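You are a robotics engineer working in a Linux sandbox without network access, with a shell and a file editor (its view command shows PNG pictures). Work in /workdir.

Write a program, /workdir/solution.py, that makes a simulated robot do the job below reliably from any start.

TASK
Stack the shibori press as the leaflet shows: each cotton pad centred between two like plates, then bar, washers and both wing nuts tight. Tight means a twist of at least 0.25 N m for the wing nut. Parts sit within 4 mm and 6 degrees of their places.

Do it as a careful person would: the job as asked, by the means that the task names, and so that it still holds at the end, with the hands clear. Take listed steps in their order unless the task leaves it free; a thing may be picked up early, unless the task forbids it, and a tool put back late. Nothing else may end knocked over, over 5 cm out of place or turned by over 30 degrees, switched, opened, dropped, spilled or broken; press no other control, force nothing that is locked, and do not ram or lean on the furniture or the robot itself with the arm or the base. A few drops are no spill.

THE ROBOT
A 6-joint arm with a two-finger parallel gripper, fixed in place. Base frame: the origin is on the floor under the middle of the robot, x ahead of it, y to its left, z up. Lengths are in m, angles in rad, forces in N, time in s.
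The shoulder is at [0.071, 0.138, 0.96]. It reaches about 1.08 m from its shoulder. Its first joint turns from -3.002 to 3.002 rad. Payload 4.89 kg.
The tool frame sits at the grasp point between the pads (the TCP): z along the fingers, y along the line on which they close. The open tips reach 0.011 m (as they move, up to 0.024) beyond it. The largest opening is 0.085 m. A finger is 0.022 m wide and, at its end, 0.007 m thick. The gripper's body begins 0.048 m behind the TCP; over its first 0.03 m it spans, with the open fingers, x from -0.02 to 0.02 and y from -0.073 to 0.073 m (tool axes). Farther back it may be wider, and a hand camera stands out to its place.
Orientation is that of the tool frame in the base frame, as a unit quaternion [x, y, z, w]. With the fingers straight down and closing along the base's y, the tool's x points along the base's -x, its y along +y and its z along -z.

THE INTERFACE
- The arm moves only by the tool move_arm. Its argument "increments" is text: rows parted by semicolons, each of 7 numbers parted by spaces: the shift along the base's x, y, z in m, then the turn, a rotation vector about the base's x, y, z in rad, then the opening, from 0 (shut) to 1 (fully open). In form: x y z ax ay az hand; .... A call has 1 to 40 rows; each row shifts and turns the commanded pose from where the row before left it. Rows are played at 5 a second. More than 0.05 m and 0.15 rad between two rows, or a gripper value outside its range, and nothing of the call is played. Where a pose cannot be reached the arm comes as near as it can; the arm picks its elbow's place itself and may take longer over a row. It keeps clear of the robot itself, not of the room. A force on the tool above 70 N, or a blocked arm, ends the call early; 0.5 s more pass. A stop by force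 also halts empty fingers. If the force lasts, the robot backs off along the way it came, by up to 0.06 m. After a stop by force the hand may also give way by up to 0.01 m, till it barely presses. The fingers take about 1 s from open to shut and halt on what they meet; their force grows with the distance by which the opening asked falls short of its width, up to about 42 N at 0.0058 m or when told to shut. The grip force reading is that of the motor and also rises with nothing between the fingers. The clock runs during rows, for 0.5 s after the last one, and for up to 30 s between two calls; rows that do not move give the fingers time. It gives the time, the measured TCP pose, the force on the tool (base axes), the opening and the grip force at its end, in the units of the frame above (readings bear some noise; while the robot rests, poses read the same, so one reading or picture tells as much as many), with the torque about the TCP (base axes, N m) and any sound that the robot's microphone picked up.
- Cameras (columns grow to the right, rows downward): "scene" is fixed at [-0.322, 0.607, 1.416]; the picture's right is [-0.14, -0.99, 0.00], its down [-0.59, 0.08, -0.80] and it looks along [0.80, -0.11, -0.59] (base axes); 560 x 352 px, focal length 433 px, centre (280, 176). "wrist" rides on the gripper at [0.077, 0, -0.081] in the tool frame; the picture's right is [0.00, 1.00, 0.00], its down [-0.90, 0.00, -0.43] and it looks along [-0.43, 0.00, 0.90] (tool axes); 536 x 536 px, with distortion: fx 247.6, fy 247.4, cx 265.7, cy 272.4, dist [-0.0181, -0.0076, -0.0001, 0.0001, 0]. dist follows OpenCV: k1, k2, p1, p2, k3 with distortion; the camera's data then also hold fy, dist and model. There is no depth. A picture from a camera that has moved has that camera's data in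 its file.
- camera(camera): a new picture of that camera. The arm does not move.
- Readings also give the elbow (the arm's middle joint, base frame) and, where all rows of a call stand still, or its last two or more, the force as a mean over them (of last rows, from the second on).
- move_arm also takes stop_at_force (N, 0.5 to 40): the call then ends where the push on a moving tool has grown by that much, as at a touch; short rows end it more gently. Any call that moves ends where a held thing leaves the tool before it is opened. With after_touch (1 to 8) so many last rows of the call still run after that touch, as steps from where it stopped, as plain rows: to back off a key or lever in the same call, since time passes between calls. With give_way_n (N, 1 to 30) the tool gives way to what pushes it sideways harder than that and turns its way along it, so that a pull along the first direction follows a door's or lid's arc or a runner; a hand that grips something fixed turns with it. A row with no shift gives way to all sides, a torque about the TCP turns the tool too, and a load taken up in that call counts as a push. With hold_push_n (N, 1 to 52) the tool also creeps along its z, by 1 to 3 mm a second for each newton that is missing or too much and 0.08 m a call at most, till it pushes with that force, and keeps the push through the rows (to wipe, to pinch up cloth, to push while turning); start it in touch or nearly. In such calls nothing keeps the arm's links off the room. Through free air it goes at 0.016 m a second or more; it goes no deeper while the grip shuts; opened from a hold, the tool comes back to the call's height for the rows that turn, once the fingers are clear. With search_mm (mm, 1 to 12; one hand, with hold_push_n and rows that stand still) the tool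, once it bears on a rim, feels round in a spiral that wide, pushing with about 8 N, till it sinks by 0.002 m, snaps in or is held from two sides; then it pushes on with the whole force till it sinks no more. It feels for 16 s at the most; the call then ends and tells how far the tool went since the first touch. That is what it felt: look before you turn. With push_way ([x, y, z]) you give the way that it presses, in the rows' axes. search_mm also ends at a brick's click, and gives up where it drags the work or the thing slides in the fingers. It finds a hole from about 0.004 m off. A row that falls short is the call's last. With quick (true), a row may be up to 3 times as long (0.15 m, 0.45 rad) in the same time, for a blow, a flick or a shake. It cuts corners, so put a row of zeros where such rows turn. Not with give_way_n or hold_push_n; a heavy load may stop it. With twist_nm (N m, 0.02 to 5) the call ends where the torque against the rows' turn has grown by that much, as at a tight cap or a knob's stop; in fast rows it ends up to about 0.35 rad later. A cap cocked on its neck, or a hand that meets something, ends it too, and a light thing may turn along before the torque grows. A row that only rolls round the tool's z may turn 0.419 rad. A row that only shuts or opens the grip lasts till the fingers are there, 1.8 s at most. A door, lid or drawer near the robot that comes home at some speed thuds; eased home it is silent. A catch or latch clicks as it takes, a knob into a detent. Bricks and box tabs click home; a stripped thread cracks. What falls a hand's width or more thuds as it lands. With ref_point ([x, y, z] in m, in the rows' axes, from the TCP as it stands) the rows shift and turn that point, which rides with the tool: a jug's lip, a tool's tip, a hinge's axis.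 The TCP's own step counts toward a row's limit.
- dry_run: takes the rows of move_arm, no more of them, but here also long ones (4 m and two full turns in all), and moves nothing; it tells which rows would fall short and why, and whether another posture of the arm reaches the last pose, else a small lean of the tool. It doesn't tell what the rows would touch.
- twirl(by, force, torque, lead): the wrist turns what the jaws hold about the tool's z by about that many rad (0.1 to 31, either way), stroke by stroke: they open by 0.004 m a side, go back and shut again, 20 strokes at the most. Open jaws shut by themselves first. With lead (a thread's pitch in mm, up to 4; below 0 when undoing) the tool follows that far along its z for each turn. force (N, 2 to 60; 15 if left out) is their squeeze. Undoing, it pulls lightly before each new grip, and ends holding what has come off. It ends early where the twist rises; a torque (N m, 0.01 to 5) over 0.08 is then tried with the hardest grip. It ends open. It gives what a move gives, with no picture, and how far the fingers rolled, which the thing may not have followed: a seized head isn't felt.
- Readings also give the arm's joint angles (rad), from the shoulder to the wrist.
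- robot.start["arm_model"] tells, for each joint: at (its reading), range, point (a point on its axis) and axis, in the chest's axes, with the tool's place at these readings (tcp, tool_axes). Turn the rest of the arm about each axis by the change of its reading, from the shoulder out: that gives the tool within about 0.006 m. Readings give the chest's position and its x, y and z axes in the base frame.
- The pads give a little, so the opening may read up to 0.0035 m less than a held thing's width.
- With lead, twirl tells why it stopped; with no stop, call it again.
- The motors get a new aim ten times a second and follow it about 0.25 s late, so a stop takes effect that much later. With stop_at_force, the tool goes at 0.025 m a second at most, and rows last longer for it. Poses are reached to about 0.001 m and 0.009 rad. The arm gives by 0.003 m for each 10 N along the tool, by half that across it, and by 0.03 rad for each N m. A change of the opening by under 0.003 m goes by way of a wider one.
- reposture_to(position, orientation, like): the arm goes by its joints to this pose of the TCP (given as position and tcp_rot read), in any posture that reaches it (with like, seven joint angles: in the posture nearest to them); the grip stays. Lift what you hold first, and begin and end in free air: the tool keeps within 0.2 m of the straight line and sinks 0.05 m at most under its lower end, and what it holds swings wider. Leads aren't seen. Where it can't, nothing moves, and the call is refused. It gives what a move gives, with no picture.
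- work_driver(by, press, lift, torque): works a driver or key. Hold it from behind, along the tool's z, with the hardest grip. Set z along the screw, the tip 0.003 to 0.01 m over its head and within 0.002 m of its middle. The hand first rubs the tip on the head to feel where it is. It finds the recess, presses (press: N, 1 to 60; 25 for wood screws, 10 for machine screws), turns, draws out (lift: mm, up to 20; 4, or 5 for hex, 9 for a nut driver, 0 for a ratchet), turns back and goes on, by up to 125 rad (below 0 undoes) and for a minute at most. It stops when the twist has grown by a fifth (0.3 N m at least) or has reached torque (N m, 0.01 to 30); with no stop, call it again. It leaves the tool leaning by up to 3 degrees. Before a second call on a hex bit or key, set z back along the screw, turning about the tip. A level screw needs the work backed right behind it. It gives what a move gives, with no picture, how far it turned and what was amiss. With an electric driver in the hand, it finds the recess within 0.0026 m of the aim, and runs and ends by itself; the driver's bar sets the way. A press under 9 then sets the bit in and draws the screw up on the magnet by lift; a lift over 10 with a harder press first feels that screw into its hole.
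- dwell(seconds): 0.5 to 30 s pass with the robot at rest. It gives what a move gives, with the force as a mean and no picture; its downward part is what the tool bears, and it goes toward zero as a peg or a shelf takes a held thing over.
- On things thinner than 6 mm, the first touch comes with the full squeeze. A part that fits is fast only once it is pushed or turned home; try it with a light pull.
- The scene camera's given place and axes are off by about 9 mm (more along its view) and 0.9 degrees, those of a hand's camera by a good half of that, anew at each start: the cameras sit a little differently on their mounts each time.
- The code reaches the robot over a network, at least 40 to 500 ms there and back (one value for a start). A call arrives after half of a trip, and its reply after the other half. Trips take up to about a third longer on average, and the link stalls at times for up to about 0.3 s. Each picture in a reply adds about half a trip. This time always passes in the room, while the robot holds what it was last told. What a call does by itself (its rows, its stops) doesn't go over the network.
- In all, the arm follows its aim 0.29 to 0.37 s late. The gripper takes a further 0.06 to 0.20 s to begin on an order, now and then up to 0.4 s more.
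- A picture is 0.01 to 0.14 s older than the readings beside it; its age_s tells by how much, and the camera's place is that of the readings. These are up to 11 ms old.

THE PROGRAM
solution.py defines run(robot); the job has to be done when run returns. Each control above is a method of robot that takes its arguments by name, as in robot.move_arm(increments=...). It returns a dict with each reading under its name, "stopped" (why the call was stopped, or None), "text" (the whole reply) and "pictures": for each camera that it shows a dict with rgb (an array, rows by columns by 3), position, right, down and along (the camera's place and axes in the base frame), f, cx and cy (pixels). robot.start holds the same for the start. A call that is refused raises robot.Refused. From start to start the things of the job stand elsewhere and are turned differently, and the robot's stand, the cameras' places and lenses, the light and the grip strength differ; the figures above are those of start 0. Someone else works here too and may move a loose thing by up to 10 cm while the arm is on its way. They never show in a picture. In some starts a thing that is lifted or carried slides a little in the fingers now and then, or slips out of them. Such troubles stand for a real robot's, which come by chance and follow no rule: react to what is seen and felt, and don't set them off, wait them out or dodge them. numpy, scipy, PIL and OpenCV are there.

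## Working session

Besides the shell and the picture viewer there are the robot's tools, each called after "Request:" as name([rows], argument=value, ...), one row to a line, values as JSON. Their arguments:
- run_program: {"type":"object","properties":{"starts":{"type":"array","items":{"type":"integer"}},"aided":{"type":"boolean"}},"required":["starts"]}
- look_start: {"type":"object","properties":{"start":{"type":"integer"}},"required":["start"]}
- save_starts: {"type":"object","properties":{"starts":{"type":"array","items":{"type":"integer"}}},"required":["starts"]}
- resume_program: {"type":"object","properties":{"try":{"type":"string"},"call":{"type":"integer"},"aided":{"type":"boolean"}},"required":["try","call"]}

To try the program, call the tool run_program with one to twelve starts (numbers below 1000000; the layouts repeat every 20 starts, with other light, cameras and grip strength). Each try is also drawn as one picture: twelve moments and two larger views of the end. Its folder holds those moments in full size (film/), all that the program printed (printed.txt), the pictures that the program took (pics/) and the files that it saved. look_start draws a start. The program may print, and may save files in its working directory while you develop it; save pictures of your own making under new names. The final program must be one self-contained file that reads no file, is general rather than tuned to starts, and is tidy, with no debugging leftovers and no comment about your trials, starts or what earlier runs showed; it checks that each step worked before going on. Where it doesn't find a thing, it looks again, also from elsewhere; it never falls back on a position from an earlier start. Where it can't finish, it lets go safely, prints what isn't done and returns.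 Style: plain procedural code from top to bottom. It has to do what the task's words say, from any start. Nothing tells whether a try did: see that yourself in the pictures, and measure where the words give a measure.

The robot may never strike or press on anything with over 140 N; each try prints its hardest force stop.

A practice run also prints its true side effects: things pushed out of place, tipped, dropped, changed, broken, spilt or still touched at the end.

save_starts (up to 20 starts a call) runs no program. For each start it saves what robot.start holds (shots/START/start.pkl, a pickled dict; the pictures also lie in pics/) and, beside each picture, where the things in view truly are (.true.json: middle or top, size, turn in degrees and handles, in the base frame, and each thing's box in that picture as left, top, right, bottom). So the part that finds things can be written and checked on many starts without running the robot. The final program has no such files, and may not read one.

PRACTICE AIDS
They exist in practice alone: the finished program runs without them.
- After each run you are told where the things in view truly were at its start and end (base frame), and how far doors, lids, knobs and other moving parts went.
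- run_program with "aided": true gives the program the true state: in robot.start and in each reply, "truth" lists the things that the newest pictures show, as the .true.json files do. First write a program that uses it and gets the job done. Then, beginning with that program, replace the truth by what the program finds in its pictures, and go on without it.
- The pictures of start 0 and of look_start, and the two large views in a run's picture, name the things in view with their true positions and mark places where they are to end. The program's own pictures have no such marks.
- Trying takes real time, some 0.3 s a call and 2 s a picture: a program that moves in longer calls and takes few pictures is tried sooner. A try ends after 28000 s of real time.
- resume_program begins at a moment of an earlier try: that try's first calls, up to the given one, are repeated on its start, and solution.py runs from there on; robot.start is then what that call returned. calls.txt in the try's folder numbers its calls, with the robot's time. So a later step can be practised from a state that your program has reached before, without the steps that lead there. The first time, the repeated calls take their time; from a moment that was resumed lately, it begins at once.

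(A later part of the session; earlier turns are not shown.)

```bash
cd /workdir; sed -n 520,1050p dev/main.py
```

```text
def fit(items, views, slack, others=(), calibrate=False, reaches=(9, 7, 5, 3, 2, 2)):
    """Moves the items (and the camera on its mount) until their edges lie on those in the views."""
    n = 6 * len(items)
    prior = np.r_[np.tile(slack, len(items)), [0.01] * 3 + [0.02] * 3 if calibrate else [1e-7] * 6] ** -2.0
    moved = np.zeros(n + 6)
    for reach in reaches:
        found = []
        for i, item in enumerate(items):
            item.support = 0.0
            for view in views:
                points, tangents = visible_edges(view, item, others)
                if len(points) < 12:
                    continue
                eye, axes = camera_of(view)
                slope, offset, weight = edge_offsets(view, points, tangents, reach)
                rows = np.zeros((len(points), n + 6))
                rows[:, 6 * i:6 * i + 6] = np.c_[slope, np.cross(points - item.p, slope)]
                rows[:, n:] = -np.c_[slope @ axes, np.cross(points - eye, slope) @ axes]
                found.append((rows, offset, weight, np.full(len(points), i)))
        if not found:
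            return
        rows, offset, weight, whose = map(np.concatenate, zip(*found))
        step = np.zeros(n + 6)
        for scale in reach * np.array([0.6, 0.4, 0.25, 0.2]):
            trust = weight / (1 + ((offset - rows @ step) / scale) ** 2) ** 2
            step = np.linalg.solve(rows.T @ (trust[:, None] * rows) + np.diag(prior),
                                   rows.T @ (trust * offset) - prior * moved)
        moved += step
        room.mount = room.mount + step[n:]
        agreement = weight * np.exp(-0.5 * ((offset - rows @ step) / 0.7) ** 2)
        for i, item in enumerate(items):
            item.p = item.p + step[6 * i:6 * i + 3]
            item.R = turn(step[6 * i + 3:6 * i + 6]) @ item.R
            item.support = agreement[whose == i].sum() / max((whose == i).sum(), 60)


def measure(item, views, heights, others):
    """The item fitted to the views: lying level at one of the heights, unless another pose suits it clearly better."""
    free = thing(item.kind, item.p, item.R)
    fit([free], views, LOOSE, others)
    eye, _ = camera_of(views[0])
    best = free
    for height in heights:
        start = min(item, free, key=lambda guess: abs(guess.p[2] - height))
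        if abs(start.p[2] - height) < 0.008 and tilt_of(start.R) < STEEP:
            p = eye + (start.p - eye) * (height - eye[2]) / (start.p[2] - eye[2])
            flat = thing(item.kind, p, turn(yaw_of(start.R) * UP))
            fit([flat], views, FLAT, others)
            if flat.support > best.support * (0.8 if best is free else 1):
                best = flat
    return best


def on_a_rod(item):
    """Whether a rod would pass through the item where it has no hole."""
    for x in (-ROD, ROD) if room.press and item.kind != 'base' else ():
        rod = room.press.p + room.press.R @ [x, 0, 0]
        point = np.r_[rod[:2], item.p[2] + KINDS[item.kind].top / 2]
        holes = [item.p + item.R @ [hole, 0, 0] for hole, _ in KINDS[item.kind].holes]
        inside = any(outside(planes, point[None])[0] < 0 for planes in solids_of(item))
        if inside and point[2] < rod[2] + ROD_HEIGHT and all(apart(hole, rod) > 0.006 for hole in holes):
            return True
    return False


def confirmed(item, views, others=()):
    """Whether the fitted item shows enough of its edges and its own colour, and could lie there."""
    m = KINDS[item.kind]
    if item.support < m.enough or item.kind in ('base', 'rods'):
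        return item.support >= m.enough
    rim = m.points[(m.owner >= 0) & (np.abs(m.points[:, 2] - m.top) < 1e-4)]
    face = item.p + np.vstack([rim * [k, k, 1] for k in (0.75, 0.5, 0.25)[:1 if m.small else 3]]) @ item.R.T
    shares = []
    for view in views:
        uv, seen = in_sight(view, face, item, others)
        shares += list(likeness(item.kind, view, sample(view, uv[None])[0])[:2].prod(0)[seen])
    return len(shares) > 0 and np.mean(shares) > 0.4 and not on_a_rod(item)


def edge_field(image):
    """The edges' doubled direction, which is the same from dark to light and back, and their energy."""
    gx, gy = [cv2.Sobel(image, cv2.CV_32F, *d, scale=1 / 8).reshape(*image.shape[:2], -1) for d in ((1, 0), (0, 1))]
    return np.dstack([(gx * gx - gy * gy).sum(2), (2 * gx * gy).sum(2)]), (gx * gx + gy * gy).sum(2)[..., None]


def stencil(kind, yaw, cell):
    """The part from above: its edge field, and its face against its surroundings."""
    m = KINDS[kind]
    n = int(np.linalg.norm(m.points[:, :2], axis=1).max() / cell) + 5
    fine = np.zeros((8 * n + 4, 8 * n + 4), np.float32)
    shapes = [(solid, 1) for solid in m.solids] + [(prism(ring(r, x), 0, 0), 0) for x, r in m.holes]
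    for corners, value in shapes:
        outline = np.round((corners @ turn(yaw * UP).T)[:, :2] / cell * 4 + 4 * n + 1.5).astype(np.int32)
        cv2.fillConvexPoly(fine, cv2.convexHull(outline), value)
    face = cv2.resize(fine, (2 * n + 1, 2 * n + 1), interpolation=cv2.INTER_AREA)
    field, energy = edge_field(cv2.GaussianBlur(face, (0, 0), 0.8))
    size = np.sqrt(energy) + 1e-6
    border = cv2.dilate(face, np.ones((7, 7))) - face
    contrast = 0 if kind in ('washer', 'base') else 0.4
    return np.dstack([field / size / size.sum(), 0.7 * face / face.sum() - contrast * border / border.sum()])


def search(kind, views, centre, half, count, others=()):
    """The likeliest poses of a part lying level with centre, from the views merged into one map."""
    m = KINDS[kind]
    cell = 0.0012 if m.small else 0.0025
    grid = bench_grid(centre + m.top * UP, half, cell)
    total, weights = np.zeros(grid.shape), np.full((*grid.shape[:2], 1), 1e-3)
    for view in views:
        uv, seen = in_sight(view, grid, None, others)
        rgb = sample(view, uv)
        field, energy = edge_field(np.log(np.maximum(rgb, 0) + 30))
        ray = camera_of(view)[0] - grid
        weight = cv2.erode(seen.astype(np.float32), np.ones((3, 3))) * (0.3 * ray[..., 2] / (ray * ray).sum(2)) ** 3
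        total += weight[..., None] * np.dstack([field / (energy + 0.02 ** 2), likeness(kind, view, rgb).prod(0)])
        weights += weight[..., None]
    n = len(stencil(kind, 0, cell)) // 2
    merged = np.pad(total / weights, ((n, n), (n, n), (0, 0))).astype(np.float32)
    yaws = np.linspace(0, np.pi, {'washer': 1, 'nut': 18}.get(kind, 48), endpoint=False)
    scores = np.array([cv2.matchTemplate(merged, stencil(kind, yaw, cell).astype(np.float32), cv2.TM_CCORR)
                       for yaw in yaws])
    best, found = scores.max(0), []
    for _ in range(count):
        at = np.unravel_index(best.argmax(), best.shape)
        yaw = room.yaw + yaws[scores[:, at[0], at[1]].argmax()]
        found.append(thing(kind, grid[at] - m.top * UP, turn(yaw * UP)))
        best[np.linalg.norm(grid - grid[at], axis=2) < (0.015 if m.small else 0.035)] = -1
    return found


def candidates(goal, view, reach, others, guesses=()):
    """Fits of a part at or near where it should be, the best first; lying as expected counts in a fit's favour."""
    guesses = [goal, *guesses] + search(goal.kind, [view], goal.p, (reach, reach), 2)
    found = [measure(guess, [view], [goal.p[2]], others) for guess in guesses]
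    found.sort(key=lambda item: -item.support - (0.15 if KINDS[item.kind].small else 0.05) * in_place(item, goal))
    for item in found:
        item.support += 0.15 * in_place(item, goal)
    return found


def in_place(item, goal):
    swing = 0 if KINDS[item.kind].small else wrap(yaw_of(item.R) - yaw_of(goal.R), np.pi)
    lean = np.arccos(min(1.0, item.R[:, 2] @ goal.R[:, 2]))
    return (apart(item.p, goal.p) < 0.0025 and abs(item.p[2] - goal.p[2]) < 0.0035 and abs(swing) < 0.05
            and lean < (0.25 if KINDS[item.kind].small else 0.07))


def detect(kind, views, count, levels, slack):
    """Up to count loose parts of that kind on the bench, the best seen first."""
    others = [room.press] + room.stack if room.press and kind != 'base' else room.stack
    guesses = [guess for level in levels
               for guess in search(kind, views, room.centre + level * UP, (0.55, 0.3), count + 1)]
    for guess in guesses:
        fit([guess], views, slack, others, reaches=(6, 4, 3, 2, 2))
    found = []
    for guess in sorted(guesses, key=lambda item: -item.support):
        known = [item for item in found + room.stack if item.kind == kind]
        if all(np.linalg.norm(guess.p - item.p) > 0.012 for item in known) and confirmed(guess, views, others):
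            found.append(guess)
    return found[:count]


# ---------------------------------------------------------------- finding things

def view_from(target, height, yaw, lean=0.0, ahead=0.04):
    """A picture of the target with the camera that high over the bench."""
    R = hand(yaw, lean)
    eye = np.array([target[0], target[1], room.level + height]) - (ahead + height * np.tan(lean)) * heading(yaw)
    travel(eye - R @ arm.eye, R)
    return look()


def frame_bench(points):
    """Lays the bench's middle and long direction through the plates; its left is room.yaw + pi."""
    along = np.linalg.svd(points[:, :2] - points[:, :2].mean(0))[2][0]
    room.yaw = bearing(points.mean(0)) - np.pi / 2
    room.yaw += wrap(np.arctan2(along[1], along[0]) - room.yaw, np.pi)
    axes = turn(room.yaw * UP)
    room.level = np.median(points[:, 2]) - REST_HEIGHT
    room.centre = axes @ ((points @ axes).min(0) + (points @ axes).max(0)) / 2
    room.centre[2] = room.level


def plates_from_afar(view):
    """Rough places of the plates in the scene picture; their length tells how far away they are."""
    blobs = []
    for kind in PLATES:
        count, labels = cv2.connectedComponents((likeness(kind, view, view.image).prod(0) > 0.5).astype(np.uint8))
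        areas = np.bincount(labels.ravel())
        for label in sorted(range(1, count), key=lambda k: -areas[k])[:2]:
            uv = np.argwhere(labels == label)[:, ::-1]
            rays = np.c_[(uv - view.middle) / view.f, np.ones(len(uv))] @ view.axes.T
            rays /= -rays[:, 2:]
            width, length = sorted(cv2.minAreaRect(rays[:, :2].astype(np.float32))[1])
            if len(uv) > 120 and 1.8 * width < length < 4 * width:
                blobs.append((rays.mean(0), PLATE_LENGTH / length))
    drop = np.median([own for _, own in blobs]) if blobs else 0
    return np.array([view.eye + drop * ray for ray, own in blobs if abs(own - drop) < 0.2 * drop])


def find_bench():
    """Finds the plates in the scene picture, swinging the arm aside if it hides them."""
    for swing in (0.0, 0.4, -0.8, 1.2):
        if swing:
            aside = turn(swing * UP)
            move((arm.pivot + aside @ (arm.p - arm.pivot), aside @ arm.R))
        points = plates_from_afar(look('scene'))
        if len(points) >= 3 and np.ptp(points, axis=0).max() > 0.25:
            frame_bench(points - KINDS['red'].top * UP)
            return
    raise RuntimeError('the plates are not in sight')


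def calibrate():
    """Looks at the plates from many sides to learn how the camera sits on the hand; returns the views."""
    out = room.yaw + np.pi / 2
    for swing in (0.0, 0.5, -0.5):
        views = [view_from(room.centre, 0.42, out + swing)]
        room.grey = views[0].grey
        plates = [item for kind in PLATES for item in detect(kind, views, 2, [REST_HEIGHT], LEVEL)]
        if len(plates) >= 5:
            break
    else:
        raise RuntimeError('the plates are not in sight')
    frame_bench(np.array([item.p for item in plates]))
    out = room.yaw + np.pi / 2
    for along, swing, lean in ((-0.25, 0, 0), (-0.23, 0.6, 0), (-0.23, 1.4, 0), (-0.22, -1.4, 0.35), (0, 0, -0.3),
                               (0.25, 0, 0), (0.23, -1.4, 0), (0.22, 1.4, 0.35)):
        views.append(view_from(room.centre + along * heading(room.yaw), 0.3 - 0.05 * lean, out + swing, lean))
        fit(plates, views, LEVEL, calibrate=True, reaches=(12, 9, 6, 4, 2))
    frame_bench(np.array([item.p for item in plates]))
    plates = [item for kind in PLATES for item in detect(kind, views, 2, [REST_HEIGHT], LEVEL)]
    if len(plates) < 4:
        raise RuntimeError('the hand camera could not be calibrated')
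    fit(plates, views, LEVEL, calibrate=True, reaches=(3, 2, 2))
    frame_bench(np.array([item.p for item in plates]))
    return views


def sweep(round_number):
    """New pictures of the whole bench, from other places in each round."""
    out = room.yaw + np.pi / 2
    swing = (0.0, 0.9, -0.9)[round_number % 3]
    views = []
    for across, height, yaw, order in ((-0.05, 0.3, out + swing, 1), (0.08, 0.34, out - 0.5 - swing, -1)):
        for along in (-0.32, 0.0, 0.32)[::order]:
            target = room.centre + along * heading(room.yaw) + across * heading(out)
            views.append(view_from(target, height, yaw))
    return views


def moved_along(items, press):
    """Where things on the base lie if the base has moved to that pose."""
    swing = press.R @ room.press.R.T if items else None
    return [thing(item.kind, press.p + swing @ (item.p - room.press.p), swing @ item.R) for item in items]


def measure_press(press, views, riders):
    """The base fitted to close views, by its slab and then by its rods; None if they do not show it."""
    yaw = yaw_of(room.press.R) if room.press else room.yaw
    press.R = turn((yaw + wrap(yaw_of(press.R) - yaw, np.pi)) * UP)
    fit([press], views, FLAT, moved_along(riders, press), reaches=(8, 5, 3, 2))
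    rods = thing('rods', press.p, press.R)
    fit([rods], views, FLAT, moved_along(riders, press), reaches=(3, 2, 2))
    return thing('base', rods.p, rods.R) if confirmed(press, views) and confirmed(rods, views) else None


def press_guesses(views, riders):
    """Where the base may be, the likeliest first: where it shows, where it was, or under the parts that hide it."""
    guesses = detect('base', views, 1, [0.0], FLAT)
    if room.press:
        guesses.append(thing('base', room.press.p, room.press.R))
    for rider in [item for item in riders if not KINDS[item.kind].small][-2:]:
        top, = search(rider.kind, views, rider.p, (0.22, 0.22), 1)
        fit([top], views, FLAT)
        guesses.append(thing('base', np.r_[top.p[:2], room.level], top.R))
    for guess in guesses:
        fit([guess], views, FLAT, moved_along(riders, guess), reaches=(5, 3, 2))
    return sorted(guesses, key=lambda guess: -guess.support)


def find_press(views, riders):
    """Finds the base in the views, or in new ones, and measures it from three sides; the riders move with it."""
    for round_number in range(4):
        for guess in press_guesses(views, riders)[:2]:
            side = bearing(guess.p) + wrap(yaw_of(guess.R) + np.pi / 2 - bearing(guess.p), np.pi)
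            close = [view_from(guess.p, 0.285, side + swing, ahead=0.07) for swing in (-1.0, 0.0, 1.0)]
            press = measure_press(guess, close, riders)
            if press:
                for item, moved in zip(riders, moved_along(riders, press)):
                    item.p, item.R = moved.p, moved.R
                room.press = press
                return
        views = sweep(round_number)
    raise RuntimeError('the press base was not found')


def press_unmoved(view, riders):
    """Whether the base's long and short edges, as far as the view shows them, are where they were measured."""
    points, tangents = visible_edges(view, room.press, riders)
    slab = (np.abs(tangents[:, 2]) < 0.5) & (points[:, 2] < room.level + SLAB_HEIGHT)
    if not slab.any():
        return True
    slope, offset, weight = edge_offsets(view, points[slab], tangents[slab], 5)
    agreement = weight * (np.abs(offset) < 0.002 * np.linalg.norm(slope[:, :2], axis=1))
    long = np.abs(tangents[slab] @ room.press.R[:, 0]) > 0.7
    return all(agreement[side].mean() > 0.4 for side in (long, ~long) if side.sum() >= 10)


def still_to_do():
    return [kind for kind, _ in ORDER[len(room.stack):]]


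def take_stock(views):
    """Finds the parts as they are laid out, and from them the rests and the leaflet's stand."""
    for kind in dict.fromkeys(still_to_do()):
        level = REST_HEIGHT if kind in PLATES + ('washer',) else 0.0
        room.loose += detect(kind, views, still_to_do().count(kind), [level], FLAT)
    room.loose.sort(key=lambda item: apart(item.p, room.press.p))
    room.rests = [thing('rests', item.p - REST_HEIGHT * UP, item.R) for item in room.loose if item.kind in PLATES]
    room.leaflet = thing('leaflet', room.centre, turn(room.yaw * UP))


def resting_heights():
    """Where a part can lie level: on the table, the board, the rests, the base or the stack."""
    return [room.level + height for height in (-BOARD_HEIGHT, 0, REST_HEIGHT, SLAB_HEIGHT)] + [
        place_of(len(room.stack)).p[2]]


def lumps(kind, views, centre, half, cell):
    """The lumps of space, biggest first, that have the kind's colour from every side and are no known thing."""
    centre = np.r_[centre[:2], room.level]
    grid = bench_grid(centre, half, cell)[:, :, None] + np.arange(0, 0.16, cell)[:, None] * UP
    known = [room.press, room.leaflet] + room.stack + room.loose
    # A pixel is marked 2 if it has the colour, 0 if not, and 1 if it glares or shows a known thing of that colour.
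    marks = []
    for view in views:
        eye, axes = camera_of(view)
        glare = (kind != 'pad') & (view.image.min(2) > 1.1 * view.grey.max())
        mark = np.maximum(2 * (likeness(kind, view, view.image).prod(0) > 0.5), glare).astype(np.uint8)
        mark = cv2.dilate(mark, np.ones((3, 3)))
        for other in known:
            if other.kind in (kind, *ALIKE.get(kind, ())) and (other.p - eye) @ axes[:, 2] > 0.12:
                for solid in KINDS[other.kind].solids:
                    outline = cv2.convexHull(pixels(view, other.p + solid @ other.R.T).astype(np.int32))
                    cv2.polylines(cv2.fillConvexPoly(mark, outline, 1), [outline], True, 1, 7)
        u, v = np.moveaxis(np.clip(pixels(view, grid) + 0.5, 0, np.array(mark.shape[::-1]) - 1).astype(int), -1, 0)
        marks.append(mark[v, u])
    leaflet = solids_of(room.leaflet)[0]
    likely = (np.array(marks) == 2).sum(0) >= 2
    likely[likely] = outside(leaflet, grid[likely]) > 0.015
    votes, points = np.zeros(likely.shape), grid[likely]
    for view, mark in zip(views, marks):
        # The leaflet's drawings have all the colours, so what is seen in front of them does not count.
        drawn = hidden(leaflet, view.eye + 3 * (points - view.eye), view.eye)
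        vote = np.array([-2, 0, 1])[np.minimum(mark[likely], 2 - drawn)]
        votes[likely] += vote * in_sight(view, points, None, known)[1]
    labels, _ = ndimage.label(votes >= 2, np.ones((3, 3, 3)))
    sizes = np.bincount(labels.ravel())[1:]
    return [grid[labels == 1 + k] for k in np.argsort(-sizes)[:3] if sizes[k] * cell ** 3 > 5e-7]


def tumbled(kind, points):
    """Poses of a part that fills those points, rolled any way."""
    if kind == 'nut':
        directions, rolls = [heading(a) for a in np.arange(12) * np.pi / 6], (0.6, 1.57, 2.1, 2.8)
    else:
        directions = np.linalg.svd(points - points.mean(0), full_matrices=False)[2][:1]
        rolls = np.arange(-1.4, 1.6, 0.35)
    poses = []
    for along, roll in product(directions, rolls):
        across = unit(np.cross(UP, along))
        R = np.array([along, across, np.cross(along, across)]).T @ turn([roll, 0, 0])
        poses.append(thing(kind, points.mean(0) - 0.45 * KINDS[kind].height * R[:, 2], R))
    return poses


def identify(kind, views, spot, hints):
    """A part of that kind, not known yet, that the views show lying any way up near the spot; or None."""
    known = [room.press] + room.stack + room.loose
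    guesses = list(hints)
    for height in resting_heights()[1:]:
        guesses += search(kind, views, np.r_[spot[:2], height], (0.14, 0.14), 2, known)
    for points in lumps(kind, views, spot, (0.14, 0.14), 0.003)[:2] if kind != 'washer' else ():
        guesses += tumbled(kind, points)
    for guess in guesses:
        fit([guess], views, FREE, known)
    # A part that leans is often matched along one edge only, so it is also tried rolled about its edges.
    m, best = KINDS[kind], []
    for guess in sorted(guesses, key=lambda item: -item.support):
        if guess.support < 0.7 and not m.small and all(apart(guess.p, other.p) > 0.01 for other in best):
            best.append(guess)
    for guess, side, roll in product(best[:3], (-1, 1), (-1.2, -0.8, -0.4, 0.4, 0.8, 1.2)):
        guesses.append(swung(guess, guess.p + guess.R @ [0, side * m.width / 2, m.top], roll * guess.R[:, 0]))
        fit(guesses[-1:], views, FREE, known)
    for guess in sorted(guesses, key=lambda item: -item.support)[:6]:
        item = measure(guess, views, resting_heights(), known)
        if confirmed(item, views, known) and is_new(item):
            return item
    return None


def views_around(spot, round_number):
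    """Pictures of a spot from above and from three sides, a little different in each round."""
    arm.gap = FULL_GAP
    out = room.yaw + np.pi / 2 + (0.0, 0.25, -0.25)[round_number % 3]
    return [view_from(spot, 0.29, out + swing, ahead=ahead)
            for swing, ahead in ((0, 0.0), (1.3, 0.17), (0, 0.17), (-1.3, 0.17))]


def examine(kind, spot, hints, round_number):
    """Looks around a spot, again if a tilted part lies well off it, and notes the part that it finds."""
    for _ in range(2):
        item = identify(kind, views_around(spot, round_number), spot, hints)
        if not item or tilt_of(item.R) < STEEP or apart(item.p, spot) < 0.06:
            break
        spot, hints = item.p, [item]
    if item:
        room.loose = [item] + [other for other in room.loose if not overlaps(item, other)]


def overlaps(item, other, depth=0.0035):
    return any(outside(planes, points_of(item)).min() < -depth for planes in solids_of(other))


def is_new(item):
    """Whether the item is none of the known parts and has room to lie there; seen well, it may oust a loose part."""
    twins = [other for other in room.stack + room.loose if other.kind == item.kind and apart(item.p, other.p) < 0.012]
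    in_the_way = [room.press] + room.stack + (room.loose if item.support < 0.7 else [])
    return (points_of(item)[:, 2].min() > room.level - BOARD_HEIGHT - 0.004
            and all(item.p[2] > twin.p[2] + 0.0075 for twin in twins)
            and not any(overlaps(item, other) for other in in_the_way))


def find_again(kind, round_number):
    """Looks the bench over for a part of that kind that has moved or fallen, and notes what else has moved."""
    arm.gap = FULL_GAP
    views = sweep(round_number)
    if not press_unmoved(views[1], room.stack):
        find_press(views, room.stack)
    seen = [item for sort in dict.fromkeys(still_to_do())
            for item in detect(sort, views, still_to_do().count(sort), [0.0, REST_HEIGHT], LOOSE)]
    room.loose = [old for old in room.loose if tilt_of(old.R) > STEEP
                  or any(item.kind == old.kind and apart(item.p, old.p) < 0.006 for item in seen)]
    strays = [item for item in seen if is_new(item)]
    room.loose += [item for item in strays if item.kind != kind]
    strays = [item for item in strays if item.kind == kind]
    coloured = lumps(kind, views, room.centre, (0.55, 0.3), 0.006) if kind != 'washer' else []
    examined = []
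    for spot in [item.p for item in strays] + [points.mean(0) for points in coloured] + [room.press.p]:
        if missing(kind) and all(apart(spot, other) > 0.06 for other in examined):
            examined.append(spot)
            examine(kind, spot, [item for item in strays if apart(item.p, spot) < 0.1], round_number)


def missing(kind):
    return sum(item.kind == kind for item in room.loose) < still_to_do().count(kind)


# ---------------------------------------------------------------- picking up

def floor_under(item):
    """The height of the board, or of the table if the item has left the board."""
    on_board = points_of(item)[:, 2].min() > room.level - BOARD_HEIGHT / 2
    return room.level if on_board else room.level - BOARD_HEIGHT


def grip_pose(item):
    """The square grip on the item that is in reach, keeps clearest of other things and turns the wrist least."""
    m = KINDS[item.kind]
    level = turn(yaw_of(item.R) * UP) if tilt_of(item.R) < (0.15 if m.small else 0.03) else item.R
    # Low on the rods, a pad is held off its middle so that the camera stays clear of them.
    shift = 0.02 if item.kind == 'pad' and len(room.stack) == 1 else 0.0
    dodges = ((0, 0), (-0.006, 0), (0.006, 0)) if m.small else ((0, 0), (0, -0.1), (0, 0.1))
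    options = []
    for yaw, half, (aside, lean) in product(m.yaws, (0, np.pi), dodges):
        R = level @ hand(yaw + half) @ turn([lean, 0, 0])
        sag = FINGER * abs(R[2, 0]) + (m.width / 2 + 0.012) * abs(R[2, 1])
        tips = max(m.tips, floor_under(item) + 0.0007 + sag - item.p[2])
        p = item.p + tips * level[:, 2] - tip_reach(m.width) * R[:, 2] + (shift + aside) * R[:, 0]
        wrist = abs(wrist_turn(p, R))
        if wrist > 2.6 or lean and tips + m.width / 2 * abs(lean) > m.height - 0.003:
            continue
        if apart(p, arm.p) < 0.03:
            wrist += 2 * np.linalg.norm(rotvec(R @ arm.R.T))
        for spare in (0.014, 0.008):
            room_left = min(clearance(gap, p + 0.002 * UP, R, surroundings()) for gap in (m.width + spare, m.width))
            cost = wrist + 1000 * max(0.003 - room_left, 0) + 300 * (abs(aside) + tips - spare) + 12 * abs(lean)
            options.append((cost + 100 * (not reachable(p, R)), p, R, m.width + spare))
    return min(options, key=lambda option: option[0])[1:]


def remeasure(item, views):
    """The item as the views show it, or None. Its height is only put in question if it seems to have moved."""
    others = [room.press] + room.stack + room.loose
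    known = min(resting_heights(), key=lambda height: abs(height - item.p[2]))
    if abs(known - item.p[2]) < 0.001 and tilt_of(item.R) < 0.001:
        seen = thing(item.kind, item.p, item.R)
        fit([seen], views, FLAT, others, reaches=(5, 3, 2, 2))
        if apart(seen.p, item.p) < 0.002 and confirmed(seen, views, others):
            return seen
    seen = measure(item, views, {room.level, room.level + REST_HEIGHT, known}, others)
    return seen if confirmed(seen, views, others) else None


def sight(item):
    """Goes just over the item and measures it there, or from higher up if it does not show well; None if it is gone."""
    for attempt in range(3):
        p, R, arm.gap = grip_pose(item)
        above = p - max(0.03, KINDS[item.kind].height + 0.015) * R[:, 2]
        if attempt and apart(above, arm.p) < 0.006 and np.linalg.norm(rotvec(R @ arm.R.T)) < 0.15:
            break
        travel(above, R)
        seen = remeasure(item, [look()])
        if not seen:
            arm.gap, yaw = FULL_GAP, bearing(item.p)
            return remeasure(item, [view_from(item.p, 0.29, yaw + swing, ahead=ahead)
                                    for swing, ahead in ((-0.8, 0.0), (0.8, 0.1))])
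        item = seen
    return item


def lift(item):
    """Raises what has just been gripped, feeling its way until it is free of the press; False if it is stuck."""
    clear = overhead(arm.p, arm.R)[0][2] if apart(item.p, room.press.p) < 0.13 else arm.p[2] + 0.02
    return move((np.r_[arm.p[:2], clear], arm.R), step=0.005, rest=0, stop_at_force=10)


def pick(item):
```

```bash
cd /workdir; sed -n 1050,1560p dev/main.py
```

```text
def pick(item):
    """Checks the item, grips it squarely and lifts it; False if it is not there or not held."""
    m, item = KINDS[item.kind], sight(item)
    if not item:
        return False
    p, R, arm.gap = grip_pose(item)
    ready = p - (m.height - m.tips + 0.004) * R[:, 2]
    if apart(ready, arm.p) > 0.02 or np.linalg.norm(rotvec(R @ arm.R.T)) > 0.2:
        travel(ready, R)
    else:
        move((ready, R), step=0.005, stop_at_force=8)
    settle(ready, R, tolerance=0.0008)
    move((p, R), step=0.003, stop_at_force=6)
    if np.linalg.norm(arm.p - p) > 0.003:
        return False
    settle(p, R, tolerance=0.001)
    if item.kind == 'washer' and abs(item.p[2] - room.level - REST_HEIGHT) > 0.002:
        # A washer that is off its rest is so thin that the fingertips have to touch what it lies on.
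        lower(p[2] - 0.005, 0.001, 3)
    if not close_fingers() or not gripping(item.kind):
        return False
    # The fingers bring the part to their middle and square it up.
    inside = arm.R.T @ (item.p - arm.p) * [1, 0, 1]
    twist = yaw_of(DOWN @ arm.R.T @ item.R)
    if item.kind == 'washer':
        twist = 0.0
    else:
        twist += min((wrap(-yaw - twist, np.pi) for yaw in m.yaws), key=abs)
    arm.held = thing(item.kind, inside, DOWN @ turn(twist * UP))
    return lift(item) and gripping(item.kind)


# ---------------------------------------------------------------- parts that lie badly

def flattest(kind, held_R):
    """The hand's lean, of those it can take near the bench, that brings a held part nearest to lying flat."""
    leans = product(np.linspace(-0.95, 0.6, 12), [0]) if kind == 'nut' else product(*[np.linspace(-0.45, 0.45, 7)] * 2)
    return max((hand(0, lean) @ turn([side, 0, 0]) for lean, side in leans), key=lambda R: (R @ held_R)[2, 2])


def spots_on(item):
    """Points along the item's middle at which the hand may take it, each with a cost for being off its centre."""
    m = KINDS[item.kind]
    if m.small:
        return [(item.p + height * item.R[:, 2], 0) for height in ((0.006, 0.014) if item.kind == 'nut' else (0.0015,))]
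    shifts = (0, -0.015, 0.015, -0.03, 0.03, -0.042, 0.042, -0.056, 0.056, -0.07, 0.07)
    return [(item.p + item.R @ [x, 0, m.height / 2], 20 * abs(x)) for x in shifts[:5 if item.kind == 'pad' else None]]


def clearest(options, things, unrest, gripped=()):
    """Of the options (cost, gap, p, R) the cheapest that is clear of the things, or None; unrest varies the choice."""
    before = [*things, *gripped]
    chance = np.random.default_rng(unrest)
    costs = [cost + 0.3 * abs(wrist_turn(p, R)) + 0.3 * unrest * chance.random() for cost, _, p, R in options]
    best, least = None, np.inf
    for k in np.argsort(costs):
        _, gap, p, R = options[k]
        if costs[k] < least and abs(wrist_turn(p, R)) < 2.6 - 0.3 * tilt_of(R @ DOWN) and reachable(p, R):
            room_left = min(clearance(gap, p, R, before), clearance(max(gap - 0.019, 0), p, R, things))
            cost = costs[k] + 300 * max(0.004 - room_left, 0)
            way_in = (p - back * R[:, 2] + up * UP for back, up in ((0.02, 0), (0.04, 0), (0.04, 0.03), (0.04, 0.06)))
            if room_left > 0 and cost < least and all(clearance(gap, q, R, before) > 0 for q in way_in):
                best, least = (gap, p, R), cost
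    return best


def pinch(item, line, R):
    """The grips (cost, gap, p, R), at several depths, whose fingers go down along that line in that attitude."""
    section = (points_of(item) - line) @ R
    section = section[np.abs(section[:, 0]) < FINGER]
    left, right = section[:, 1].min(), section[:, 1].max()
    sag = FINGER * abs(R[2, 0]) + ((right - left) / 2 + 0.017) * abs(R[2, 1]) - (left + right) / 2 * R[2, 1]
    deepest = min(section[:, 2].max() - 0.001, (floor_under(item) + 0.001 + sag - line[2]) / R[2, 2])
    for rise in range(5):
        between = section - [0, 0, deepest - 0.003 * rise]
        between = between[between[:, 2] < 0]
        if len(between) < 6:
            return
        low, high = between[:, 1].min(), between[:, 1].max()
        touches = [between[np.abs(between[:, 1] - y) < 0.0015].mean(0) for y in (low, high)]
        bite = min(min(-z, FINGER - abs(x)) for x, _, z in touches)
        skew = np.linalg.norm((touches[1] - touches[0])[::2]) / max(high - low, 0.003)
        if bite > 0.002 and high - low < FULL_GAP - 0.012:
            p = line + R @ [0, (low + high) / 2, deepest - 0.003 * rise - tip_reach(high - low)]
            yield 4 * skew + 500 * max(0.005 - bite, 0) + 0.1 * rise, min(high - low + 0.016, FULL_GAP), p, R


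def pinches(item):
    """The grips (cost, gap, p, R) on a part that lies any way up; those that let it be laid flat cost less."""
    along = np.cross(item.R[:, 2], UP) if item.kind == 'washer' else item.R[:, 0]
    if KINDS[item.kind].small:
        attitudes = product(np.arange(16) * np.pi / 8, (0, -0.3, 0.3, -0.6, 0.6, -0.95), [0])
        asides = (0, -0.007, 0.007)
    else:
        attitudes, asides = product((0, np.pi), (0, -0.3, 0.3), (0, -0.2, 0.2, -0.4, 0.4, -0.6, 0.6)), (0,)
    options = []
    for swing, lean, side in attitudes:
        R = hand(np.arctan2(along[1], along[0]) + swing, lean) @ turn([side, 0, 0])
        tilt = tilt_of(flattest(item.kind, R.T @ item.R) @ R.T @ item.R)
        effort = 3 * tilt + 3 * (tilt > TOPPLE) + 0.5 * abs(lean) + abs(side)
        for (spot, off_centre), aside in product(spots_on(item), asides):
            options += [(effort + off_centre + cost, *grip) for cost, *grip in pinch(item, spot + aside * R[:, 0], R)]
    return options


def way_out(item):
    """The shortest level shift that takes a part past the other things to where it can be gripped squarely."""
    ways = [heading(yaw_of(item.R) + angle) for angle in np.arange(8) * np.pi / 4]
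    for length in np.arange(0.02, 0.19, 0.02):
        ways = [way for way in ways if not any(overlaps(thing(item.kind, item.p + length * way, item.R), other)
                                               for other in surroundings())]
        for way in ways:
            flat = thing(item.kind, np.r_[(item.p + length * way)[:2], room.level], turn(yaw_of(item.R) * UP))
            if not lies_badly(flat):
                return (length + 0.008) * way
    return 0.04 * unit((item.p - room.press.p) * [1, 1, 0])


def drag(item, unrest):
    """Presses the shut fingertips on a part that is too hemmed in to be gripped, and draws it out."""
    points, shift, options = points_of(item), way_out(item), []
    for (spot, cost), swing, lean in product(spots_on(item), np.arange(8) * np.pi / 4, (0, -0.3, 0.3, -0.6, 0.6)):
        R = hand(yaw_of(item.R) + swing, lean)
        top = points[np.linalg.norm((points - spot)[:, :2], axis=1) < 0.03, 2].max()
        p = np.r_[spot[:2], top] - tip_reach(0) * R[:, 2] - FINGER * np.sign(lean) * R[:, 0]
        options.append((cost + abs(lean), 0, p, R))
    passed = [thing(other.kind, other.p - s * shift, other.R) for other in surroundings() for s in (0, 0.3, 0.6, 1)]
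    choice = clearest(options, passed, unrest) or clearest(options, surroundings(), unrest)
    if choice:
        arm.gap, p, R = choice
        if travel(p - 0.04 * R[:, 2], R):
            move((p - 0.008 * R[:, 2], R), step=0.005, stop_at_force=6)
        if np.linalg.norm(arm.p - p) < 0.012 and lower(p[2] - 0.025, 0.002, 4):
            count = int(np.ceil(np.linalg.norm(shift) / 0.012))
            for step in [np.zeros(3)] + [shift / count] * count:
                pushed = play([np.r_[step / 3, 0, 0, 0]] * 3, hold_push_n=6, push_way=[0, 0, -1])
                if not pushed or np.hypot(*arm.reading['contact_force'][:2]) > 11:
                    break
        move((arm.p + 0.02 * UP, arm.R), step=0.005)


def shift_aside(item, unrest):
    """Takes a part that lies badly to a free spot, or at least draws it out to where it can be gripped."""
    choice = clearest(pinches(item), surroundings(), unrest, [item])
    if not choice:
        return drag(item, unrest)
    arm.gap, p, R = choice
    if travel(p - 0.04 * R[:, 2], R):
        move((p - 0.008 * R[:, 2], R), step=0.005, stop_at_force=6)
        settle(p - 0.008 * R[:, 2], R, tolerance=0.0008)
        move((p, R), step=0.003, stop_at_force=6)
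    if np.linalg.norm(arm.p - p) < 0.006 and close_fingers():
        arm.held = thing(item.kind, arm.R.T @ (item.p - arm.p), arm.R.T @ item.R)
        free = move((p - 0.04 * R[:, 2], R), step=0.005, stop_at_force=10) and lift(item)
        if free and arm.reading['finger_gap'] > 0.001:
            set_aside()


def lies_badly(item):
    """Whether the item is too steep, or too hemmed in, for a square grip."""
    p, R, gap = grip_pose(item)
    room_left = min(clearance(opening, p + 0.002 * UP, R, surroundings()) for opening in (gap, KINDS[item.kind].width))
    return tilt_of(item.R) > STEEP or room_left < 0.001


def set_aside():
    """Lays the held part down, as flat as the hand can bring it, where a plate has been taken away."""
    attitude = flattest(arm.held.kind, arm.held.R)
    attitude = turn(-yaw_of(attitude @ arm.held.R) * UP) @ attitude
    others = cKDTree(np.vstack([points_of(other) for other in [room.press] + room.loose])[:, :2])
    options = []
    for rests, swing in product(room.rests, np.arange(0, 8, 1 if KINDS[arm.held.kind].small else 4) * np.pi / 4):
        R = turn(swing * UP) @ rests.R @ attitude
        points = points_of(arm.held) @ R.T
        p = rests.p - np.r_[points.mean(0)[:2], points[:, 2].min()]
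        free = min(others.query((p + points)[:, :2])[0].min(), 0.04)
        free += min(clearance(FULL_GAP, p, R, [room.press, room.leaflet] + room.stack + room.loose), 0.03)
        wrist = abs(wrist_turn(p, R))
        # The hand has most room far from the leaflet, and leaning away from it.
        cost = 0.2 * wrist - 100 * free + apart(p, arm.p) + (5 * rests.p - R[:, 2]) @ heading(room.yaw + np.pi / 2)
        options.append((cost + 100 * (wrist > 2.3 or not reachable(p + 0.2 * UP, R)), p, R))
    _, p, R = min(options, key=lambda option: option[0])
    travel(p + 0.03 * UP, R)
    if arm.reading['finger_gap'] > 0.001:
        lower(p[2] - 0.03, 0.002, 4)
    fingers(arm.reading['finger_gap'] + 0.025)


# ---------------------------------------------------------------- stacking

def place_of(index):
    """Where that part of the order belongs."""
    kind, along = ORDER[index]
    height = SLAB_HEIGHT + sum(KINDS[below].height for below, x in ORDER[:index] if x in (0, along))
    return thing(kind, room.press.p + room.press.R @ [along, 0, height], room.press.R)


def tool_for(goal, height):
    """The tool's pose that holds the part over its goal, with its underside at that height."""
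    R = goal.R @ arm.held.R.T
    if goal.kind == 'nut':
        R = turn((np.pi / 2 - wrist_turn(goal.p, R)) * UP) @ R
    elif abs(wrist_turn(goal.p, R)) > np.pi / 2:
        R = turn(np.pi * UP) @ R
    return np.array([goal.p[0], goal.p[1], height]) - R @ arm.held.p, R


def measure_held():
    """Finds the held part, which may have slid or tipped in the fingers; returns the view that shows it, or None."""
    p, R = arm.p, arm.R
    for swing in (0.0, 0.8, -0.8):
        if swing:
            move((p, turn(swing * UP) @ R))
        view = look()
        expected, view.held = view.held, None
        slid = [swung(thing(expected.kind, expected.p + sag * arm.R[:, 2], expected.R), arm.p + 0.015 * arm.R[:, 2],
                      angle * arm.R[:, 1]) for sag, angle in product((0, 0.005), (-0.3, -0.15, 0, 0.15, 0.3))]
        view.held = item = candidates(expected, view, 0.02, [], slid)[0]
        if item.support > 0.47:
            arm.held = thing(item.kind, arm.R.T @ (item.p - arm.p), arm.R.T @ item.R)
            return view
    return None


def enter_rods(goal, feel):
    """Brings the held part's holes down over the tips of the rods; False if it sits on them."""
    tips = room.level + ROD_HEIGHT
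    p, R = tool_for(goal, tips + 0.003)
    move((p, R), step=0.004, stop_at_force=5)
    settle(p, R, 0.0 if KINDS[goal.kind].small else ROD)
    lower(p[2] - 0.009, 0.001, 4)
    if held_part().p[2] > tips - 0.003 and feel and gripping(goal.kind):
        play([], rest=5, hold_push_n=6, search_mm=3)
    return held_part().p[2] < tips - 0.003


def place(index):
    """Carries the held part to the press and sets it down in its place; False if that failed."""
    kind = ORDER[index][0]
    tips = room.level + ROD_HEIGHT
    for attempt in range(4):
        goal = place_of(index)
        travel(*tool_for(goal, tips + 0.02))
        view = measure_held() if gripping(kind) else None
        if not view:
            return False
        if not press_unmoved(view, room.stack):
            find_press([view], room.stack)
            continue
        p, R = tool_for(goal, goal.p[2] + 0.004)
        move((np.r_[p[:2], arm.p[2]], R))
        if kind == 'pad':
            move((p, R), step=0.005, stop_at_force=6)
            settle(p, R, 0.03, 0.0007)
        elif not enter_rods(goal, feel=attempt > 0 or KINDS[kind].small):
            continue
        seat = tips - THREAD_START if kind == 'nut' else goal.p[2]
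        for _ in range(3):
            if gripping(kind) and held_part().p[2] > seat + 0.002:
                lower(arm.p[2] - (held_part().p[2] - seat) - 0.003, 0.003, 5)
        if not gripping(kind) or held_part().p[2] < seat + 0.004:
            return gripping(kind)
    return False


def inspect(goal):
    """Looks from several sides for a part at or near its goal on the press; returns it as it lies, or None."""
    below = [item for item in room.stack if item is not goal]
    arm.gap = FULL_GAP
    for swing in (0.0, 1.0, -0.6):
        wrist = wrap(yaw_of(room.press.R) - bearing(goal.p), np.pi)
        R = hand(bearing(goal.p) + wrist - swing * np.sign(wrist))
        travel(np.r_[goal.p[:2], room.level + CARRY_HEIGHT] - 0.02 * R[:, 0], R)
        view = look()
        if swing == 0 and not press_unmoved(view, below + [goal]):
            find_press([view], below + [goal])
            continue
        others = [room.press] + below
        for item in candidates(goal, view, 0.03, others):
            if item.p[2] > goal.p[2] - 0.005 and confirmed(item, [view], others):
                return item
    return None


# ---------------------------------------------------------------- the wing nuts

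def twist():
    """The twist that the nut still returns when the hand has come to rest."""
    play([], rest=10)
    return arm.reading['moment'][2]


def yielding():
    """A shift that takes off some of the sideways force on the hand."""
    return 0.35 * COMPLIANCE * np.array(arm.reading['contact_force']) * [1, 1, 0]


def roll(angle, shift, **options):
    count = int(np.ceil(abs(angle) / 0.3))
    return play([np.r_[shift, 0, 0, angle] / count] * count, **options)


def regrip():
    """Lets go of the nut, goes back by half a turn and takes hold of it again."""
    shift = yielding()
    fingers(KINDS['nut'].width + 0.012)
    roll(np.pi, shift, rest=1)
    fingers(0)


def advance(nut, angle, **options):
    """Turns the gripped nut on by up to that angle; False if it is not in the fingers or the turn was cut short."""
    if wrist_turn(arm.p, arm.R) < -1.2:
        regrip()
    if arm.reading['finger_gap'] < HUB - 0.004:
        return False
    before = wrist_turn(arm.p, arm.R)
    angle = min(angle, before + np.pi / 2)
    whole = roll(-angle, yielding() - angle * LEAD * UP, **options)
    turned = before - wrist_turn(arm.p, arm.R)
    nut.p, nut.R = nut.p - turned * LEAD * UP, turn(-turned * UP) @ nut.R
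    return whole


def run_down(nut, seat):
    """Turns the gripped nut briskly until it is at its seat or begins to bear."""
    for _ in range(30):
        free = (nut.p[2] - seat) / LEAD
        if free < 0.3 or not advance(nut, free, twist_nm=SNUG):
            return


def tighten(nut, limit):
    """Turns the gripped nut gently, by a turn at most; True once it returns that twist."""
    for _ in range(80):
        if arm.reading['moment'][2] > limit and twist() > limit:
            return True
        if not advance(nut, 0.08):
            break
    return False


def grip_nut(index):
    """Checks a nut that sits on its rod and takes hold of its hub, with the wings along the pads."""
    nut = room.stack[index]
    seen = inspect(nut)
    if not seen or not arrived(seen, place_of(index)):
        return False
    nut.p, nut.R = np.r_[place_of(index).p[:2], nut.p[2]], turn(yaw_of(seen.R) * UP)
    middle = bearing(nut.p) + 0.5
    R = hand(middle + wrap(yaw_of(nut.R) - middle, np.pi))
    p = nut.p + (0.0035 + tip_reach(HUB)) * UP
    arm.gap = KINDS['nut'].width + 0.012
    if not travel(p + 0.022 * UP, R):
        return False
    move((p, R), step=0.003, stop_at_force=6)
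    settle(p, R, tolerance=0.0006)
    fingers(0)
    return abs(arm.reading['finger_gap'] - HUB) < 0.004


def tighten_both():
    """Tightens the nuts in turn and in stages, so that the bar stays level, until each is tight after the other."""
    tight = 0
    for visit in range(16):
        index = len(ORDER) - 2 + visit % 2
        nut, limit = room.stack[index], STAGES[min(visit // 2, len(STAGES) - 1)]
        held = grip_nut(index)
        if held:
            run_down(nut, place_of(index).p[2])
        tight = tight + 1 if held and tighten(nut, limit) and limit == STAGES[-1] else 0
        let_go()
        if tight == 3:
            return
    raise RuntimeError('the wing nuts could not be tightened')


# ---------------------------------------------------------------- the job

def fetch(item, index):
    """Picks the item up and puts it on the press; returns where it should be now, or None if it did not get there."""
    if not pick(item):
        return None
    if not place(index):
        if gripping(item.kind):
            set_aside()
        return None
    goal = place_of(index)
    if item.kind == 'nut':
        nut = thing('nut', np.r_[goal.p[:2], room.level + ROD_HEIGHT - THREAD_START], held_part().R)
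        run_down(nut, goal.p[2])
        return nut
    return goal


def arrived(item, goal):
    """Whether the item is where it belongs. A nut only has to be on its rod."""
    if item.kind == 'nut':
        return apart(item.p, goal.p) < 0.003 and item.p[2] < room.level + ROD_HEIGHT - 0.008
    return in_place(item, goal)


def pad_on_top():
    return len(room.stack) > 0 and room.stack[-1].kind == 'pad'


def pad_in_place(index, views):
    """Whether a pad in the stack, which no rods hold, still lies where it belongs."""
    goal = place_of(index)
    others = [room.press] + room.stack[:index] + room.stack[index + 1:]
    guesses = [swung(goal, goal.p + goal.R @ [x, y, 0], angle * UP)
               for x, y, angle in [(0, 0, 0), *product((-0.03, 0.03), (-0.03, 0.03), (-0.1, 0.1))]]
    for guess in guesses:
        fit([guess], views, FLAT, others, reaches=(5, 3, 2, 2))
    pad = max(guesses, key=lambda item: item.support)
    return pad.support > 0.33 and apart(pad.p, goal.p) < 0.003 and abs(wrap(yaw_of(pad.R) - yaw_of(goal.R))) < 0.055


def take_off():
    """Takes the uppermost part off the press and lays it aside."""
    item = room.stack.pop()
    for attempt in range(4):
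        if pick(item):
            set_aside()
        let_go()
        spot = arm.p
        if not inspect(place_of(len(room.stack))):
            return examine(item.kind, spot, [], attempt)
    raise RuntimeError('the %s could not be taken off again' % KINDS[item.kind].name)


def check_pads():
    """Looks at the stacked pads from the sides, and unstacks down to one that twice shows out of its place."""
    suspects = [index for index, item in enumerate(room.stack) if item.kind == 'pad']
    for round_number in range(2):
        if suspects:
            views = views_around(room.press.p, round_number)
            if not press_unmoved(views[0], room.stack):
                find_press(views, room.stack)
            suspects = [index for index in suspects if not pad_in_place(index, views)]
    if suspects:
        while len(room.stack) > suspects[0] + 1:
            take_off()
        examine('pad', room.press.p, [room.stack.pop()], 0)
    return not suspects


def stack_next():
    """Gets the next part into its place, finding it anew whenever it has moved or slipped."""
    index = len(room.stack)
    kind, tried = ORDER[index][0], []
    for attempt in range(12):
        if missing(kind):
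            find_again(kind, attempt)
        item = next((item for item in room.loose if item.kind == kind), None)
        if not item or missing(kind) and attempt < 3:
            continue
        on_press = apart(item.p, room.press.p) < 0.1 and item.p[2] > room.level + SLAB_HEIGHT / 2
        if attempt and not on_press and not KINDS[kind].small and not check_pads():
            return
        room.loose = [other for other in room.loose if other is not item]
        if not arrived(item, place_of(index)):
            failures = sum(apart(item.p, spot) < 0.005 for spot in tried)
            tried.append(item.p)
            goal = None
            if lies_badly(item) or failures > 1 and not KINDS[kind].small:
                shift_aside(item, min(attempt, 5))
            elif on_press and pad_on_top():
                if pick(item):
                    set_aside()
            else:
                goal = fetch(item, index)
            let_go()
            item = inspect(goal) if goal else None
        if item and arrived(item, place_of(index)):
            room.stack.append(item)
            if kind == 'bar':
                check_pads()
            return
        examine(kind, arm.p, [item] if item else [], attempt)
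    raise RuntimeError('the %s could not be put in its place' % KINDS[kind].name)


def run(robot):
    vars(arm).update(robot=robot, gap=FULL_GAP, held=None)
    vars(room).update(mount=np.zeros(6), grey=None, press=None, level=None, stack=[], loose=[])
    note(robot.start)
    measure_arm(robot.start)
    arm.eye = arm.R.T @ (np.array(robot.start['pictures']['wrist']['position']) - arm.p)
    try:
        find_bench()
        views = calibrate()
        find_press(views, [])
        take_stock(views)
        for _ in range(3 * len(ORDER)):
            if still_to_do():
                stack_next()
        if still_to_do():
            raise RuntimeError('a pad keeps shifting')
        tighten_both()
        print('The press is stacked and both wing nuts are tight.')
    except (RuntimeError, robot.Refused) as trouble:
        left = [KINDS[kind].name for kind in still_to_do()]
        print('Not done: %s. Still to do: %s.' % (trouble, ', '.join(left + ['tightening the wing nuts'])))
    if room.level is not None:
        if arm.held and gripping(arm.held.kind) and held_part().p[2] > room.level + ROD_HEIGHT:
            set_aside()
        let_go()
        move((arm.p + 0.08 * UP, arm.R))
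```

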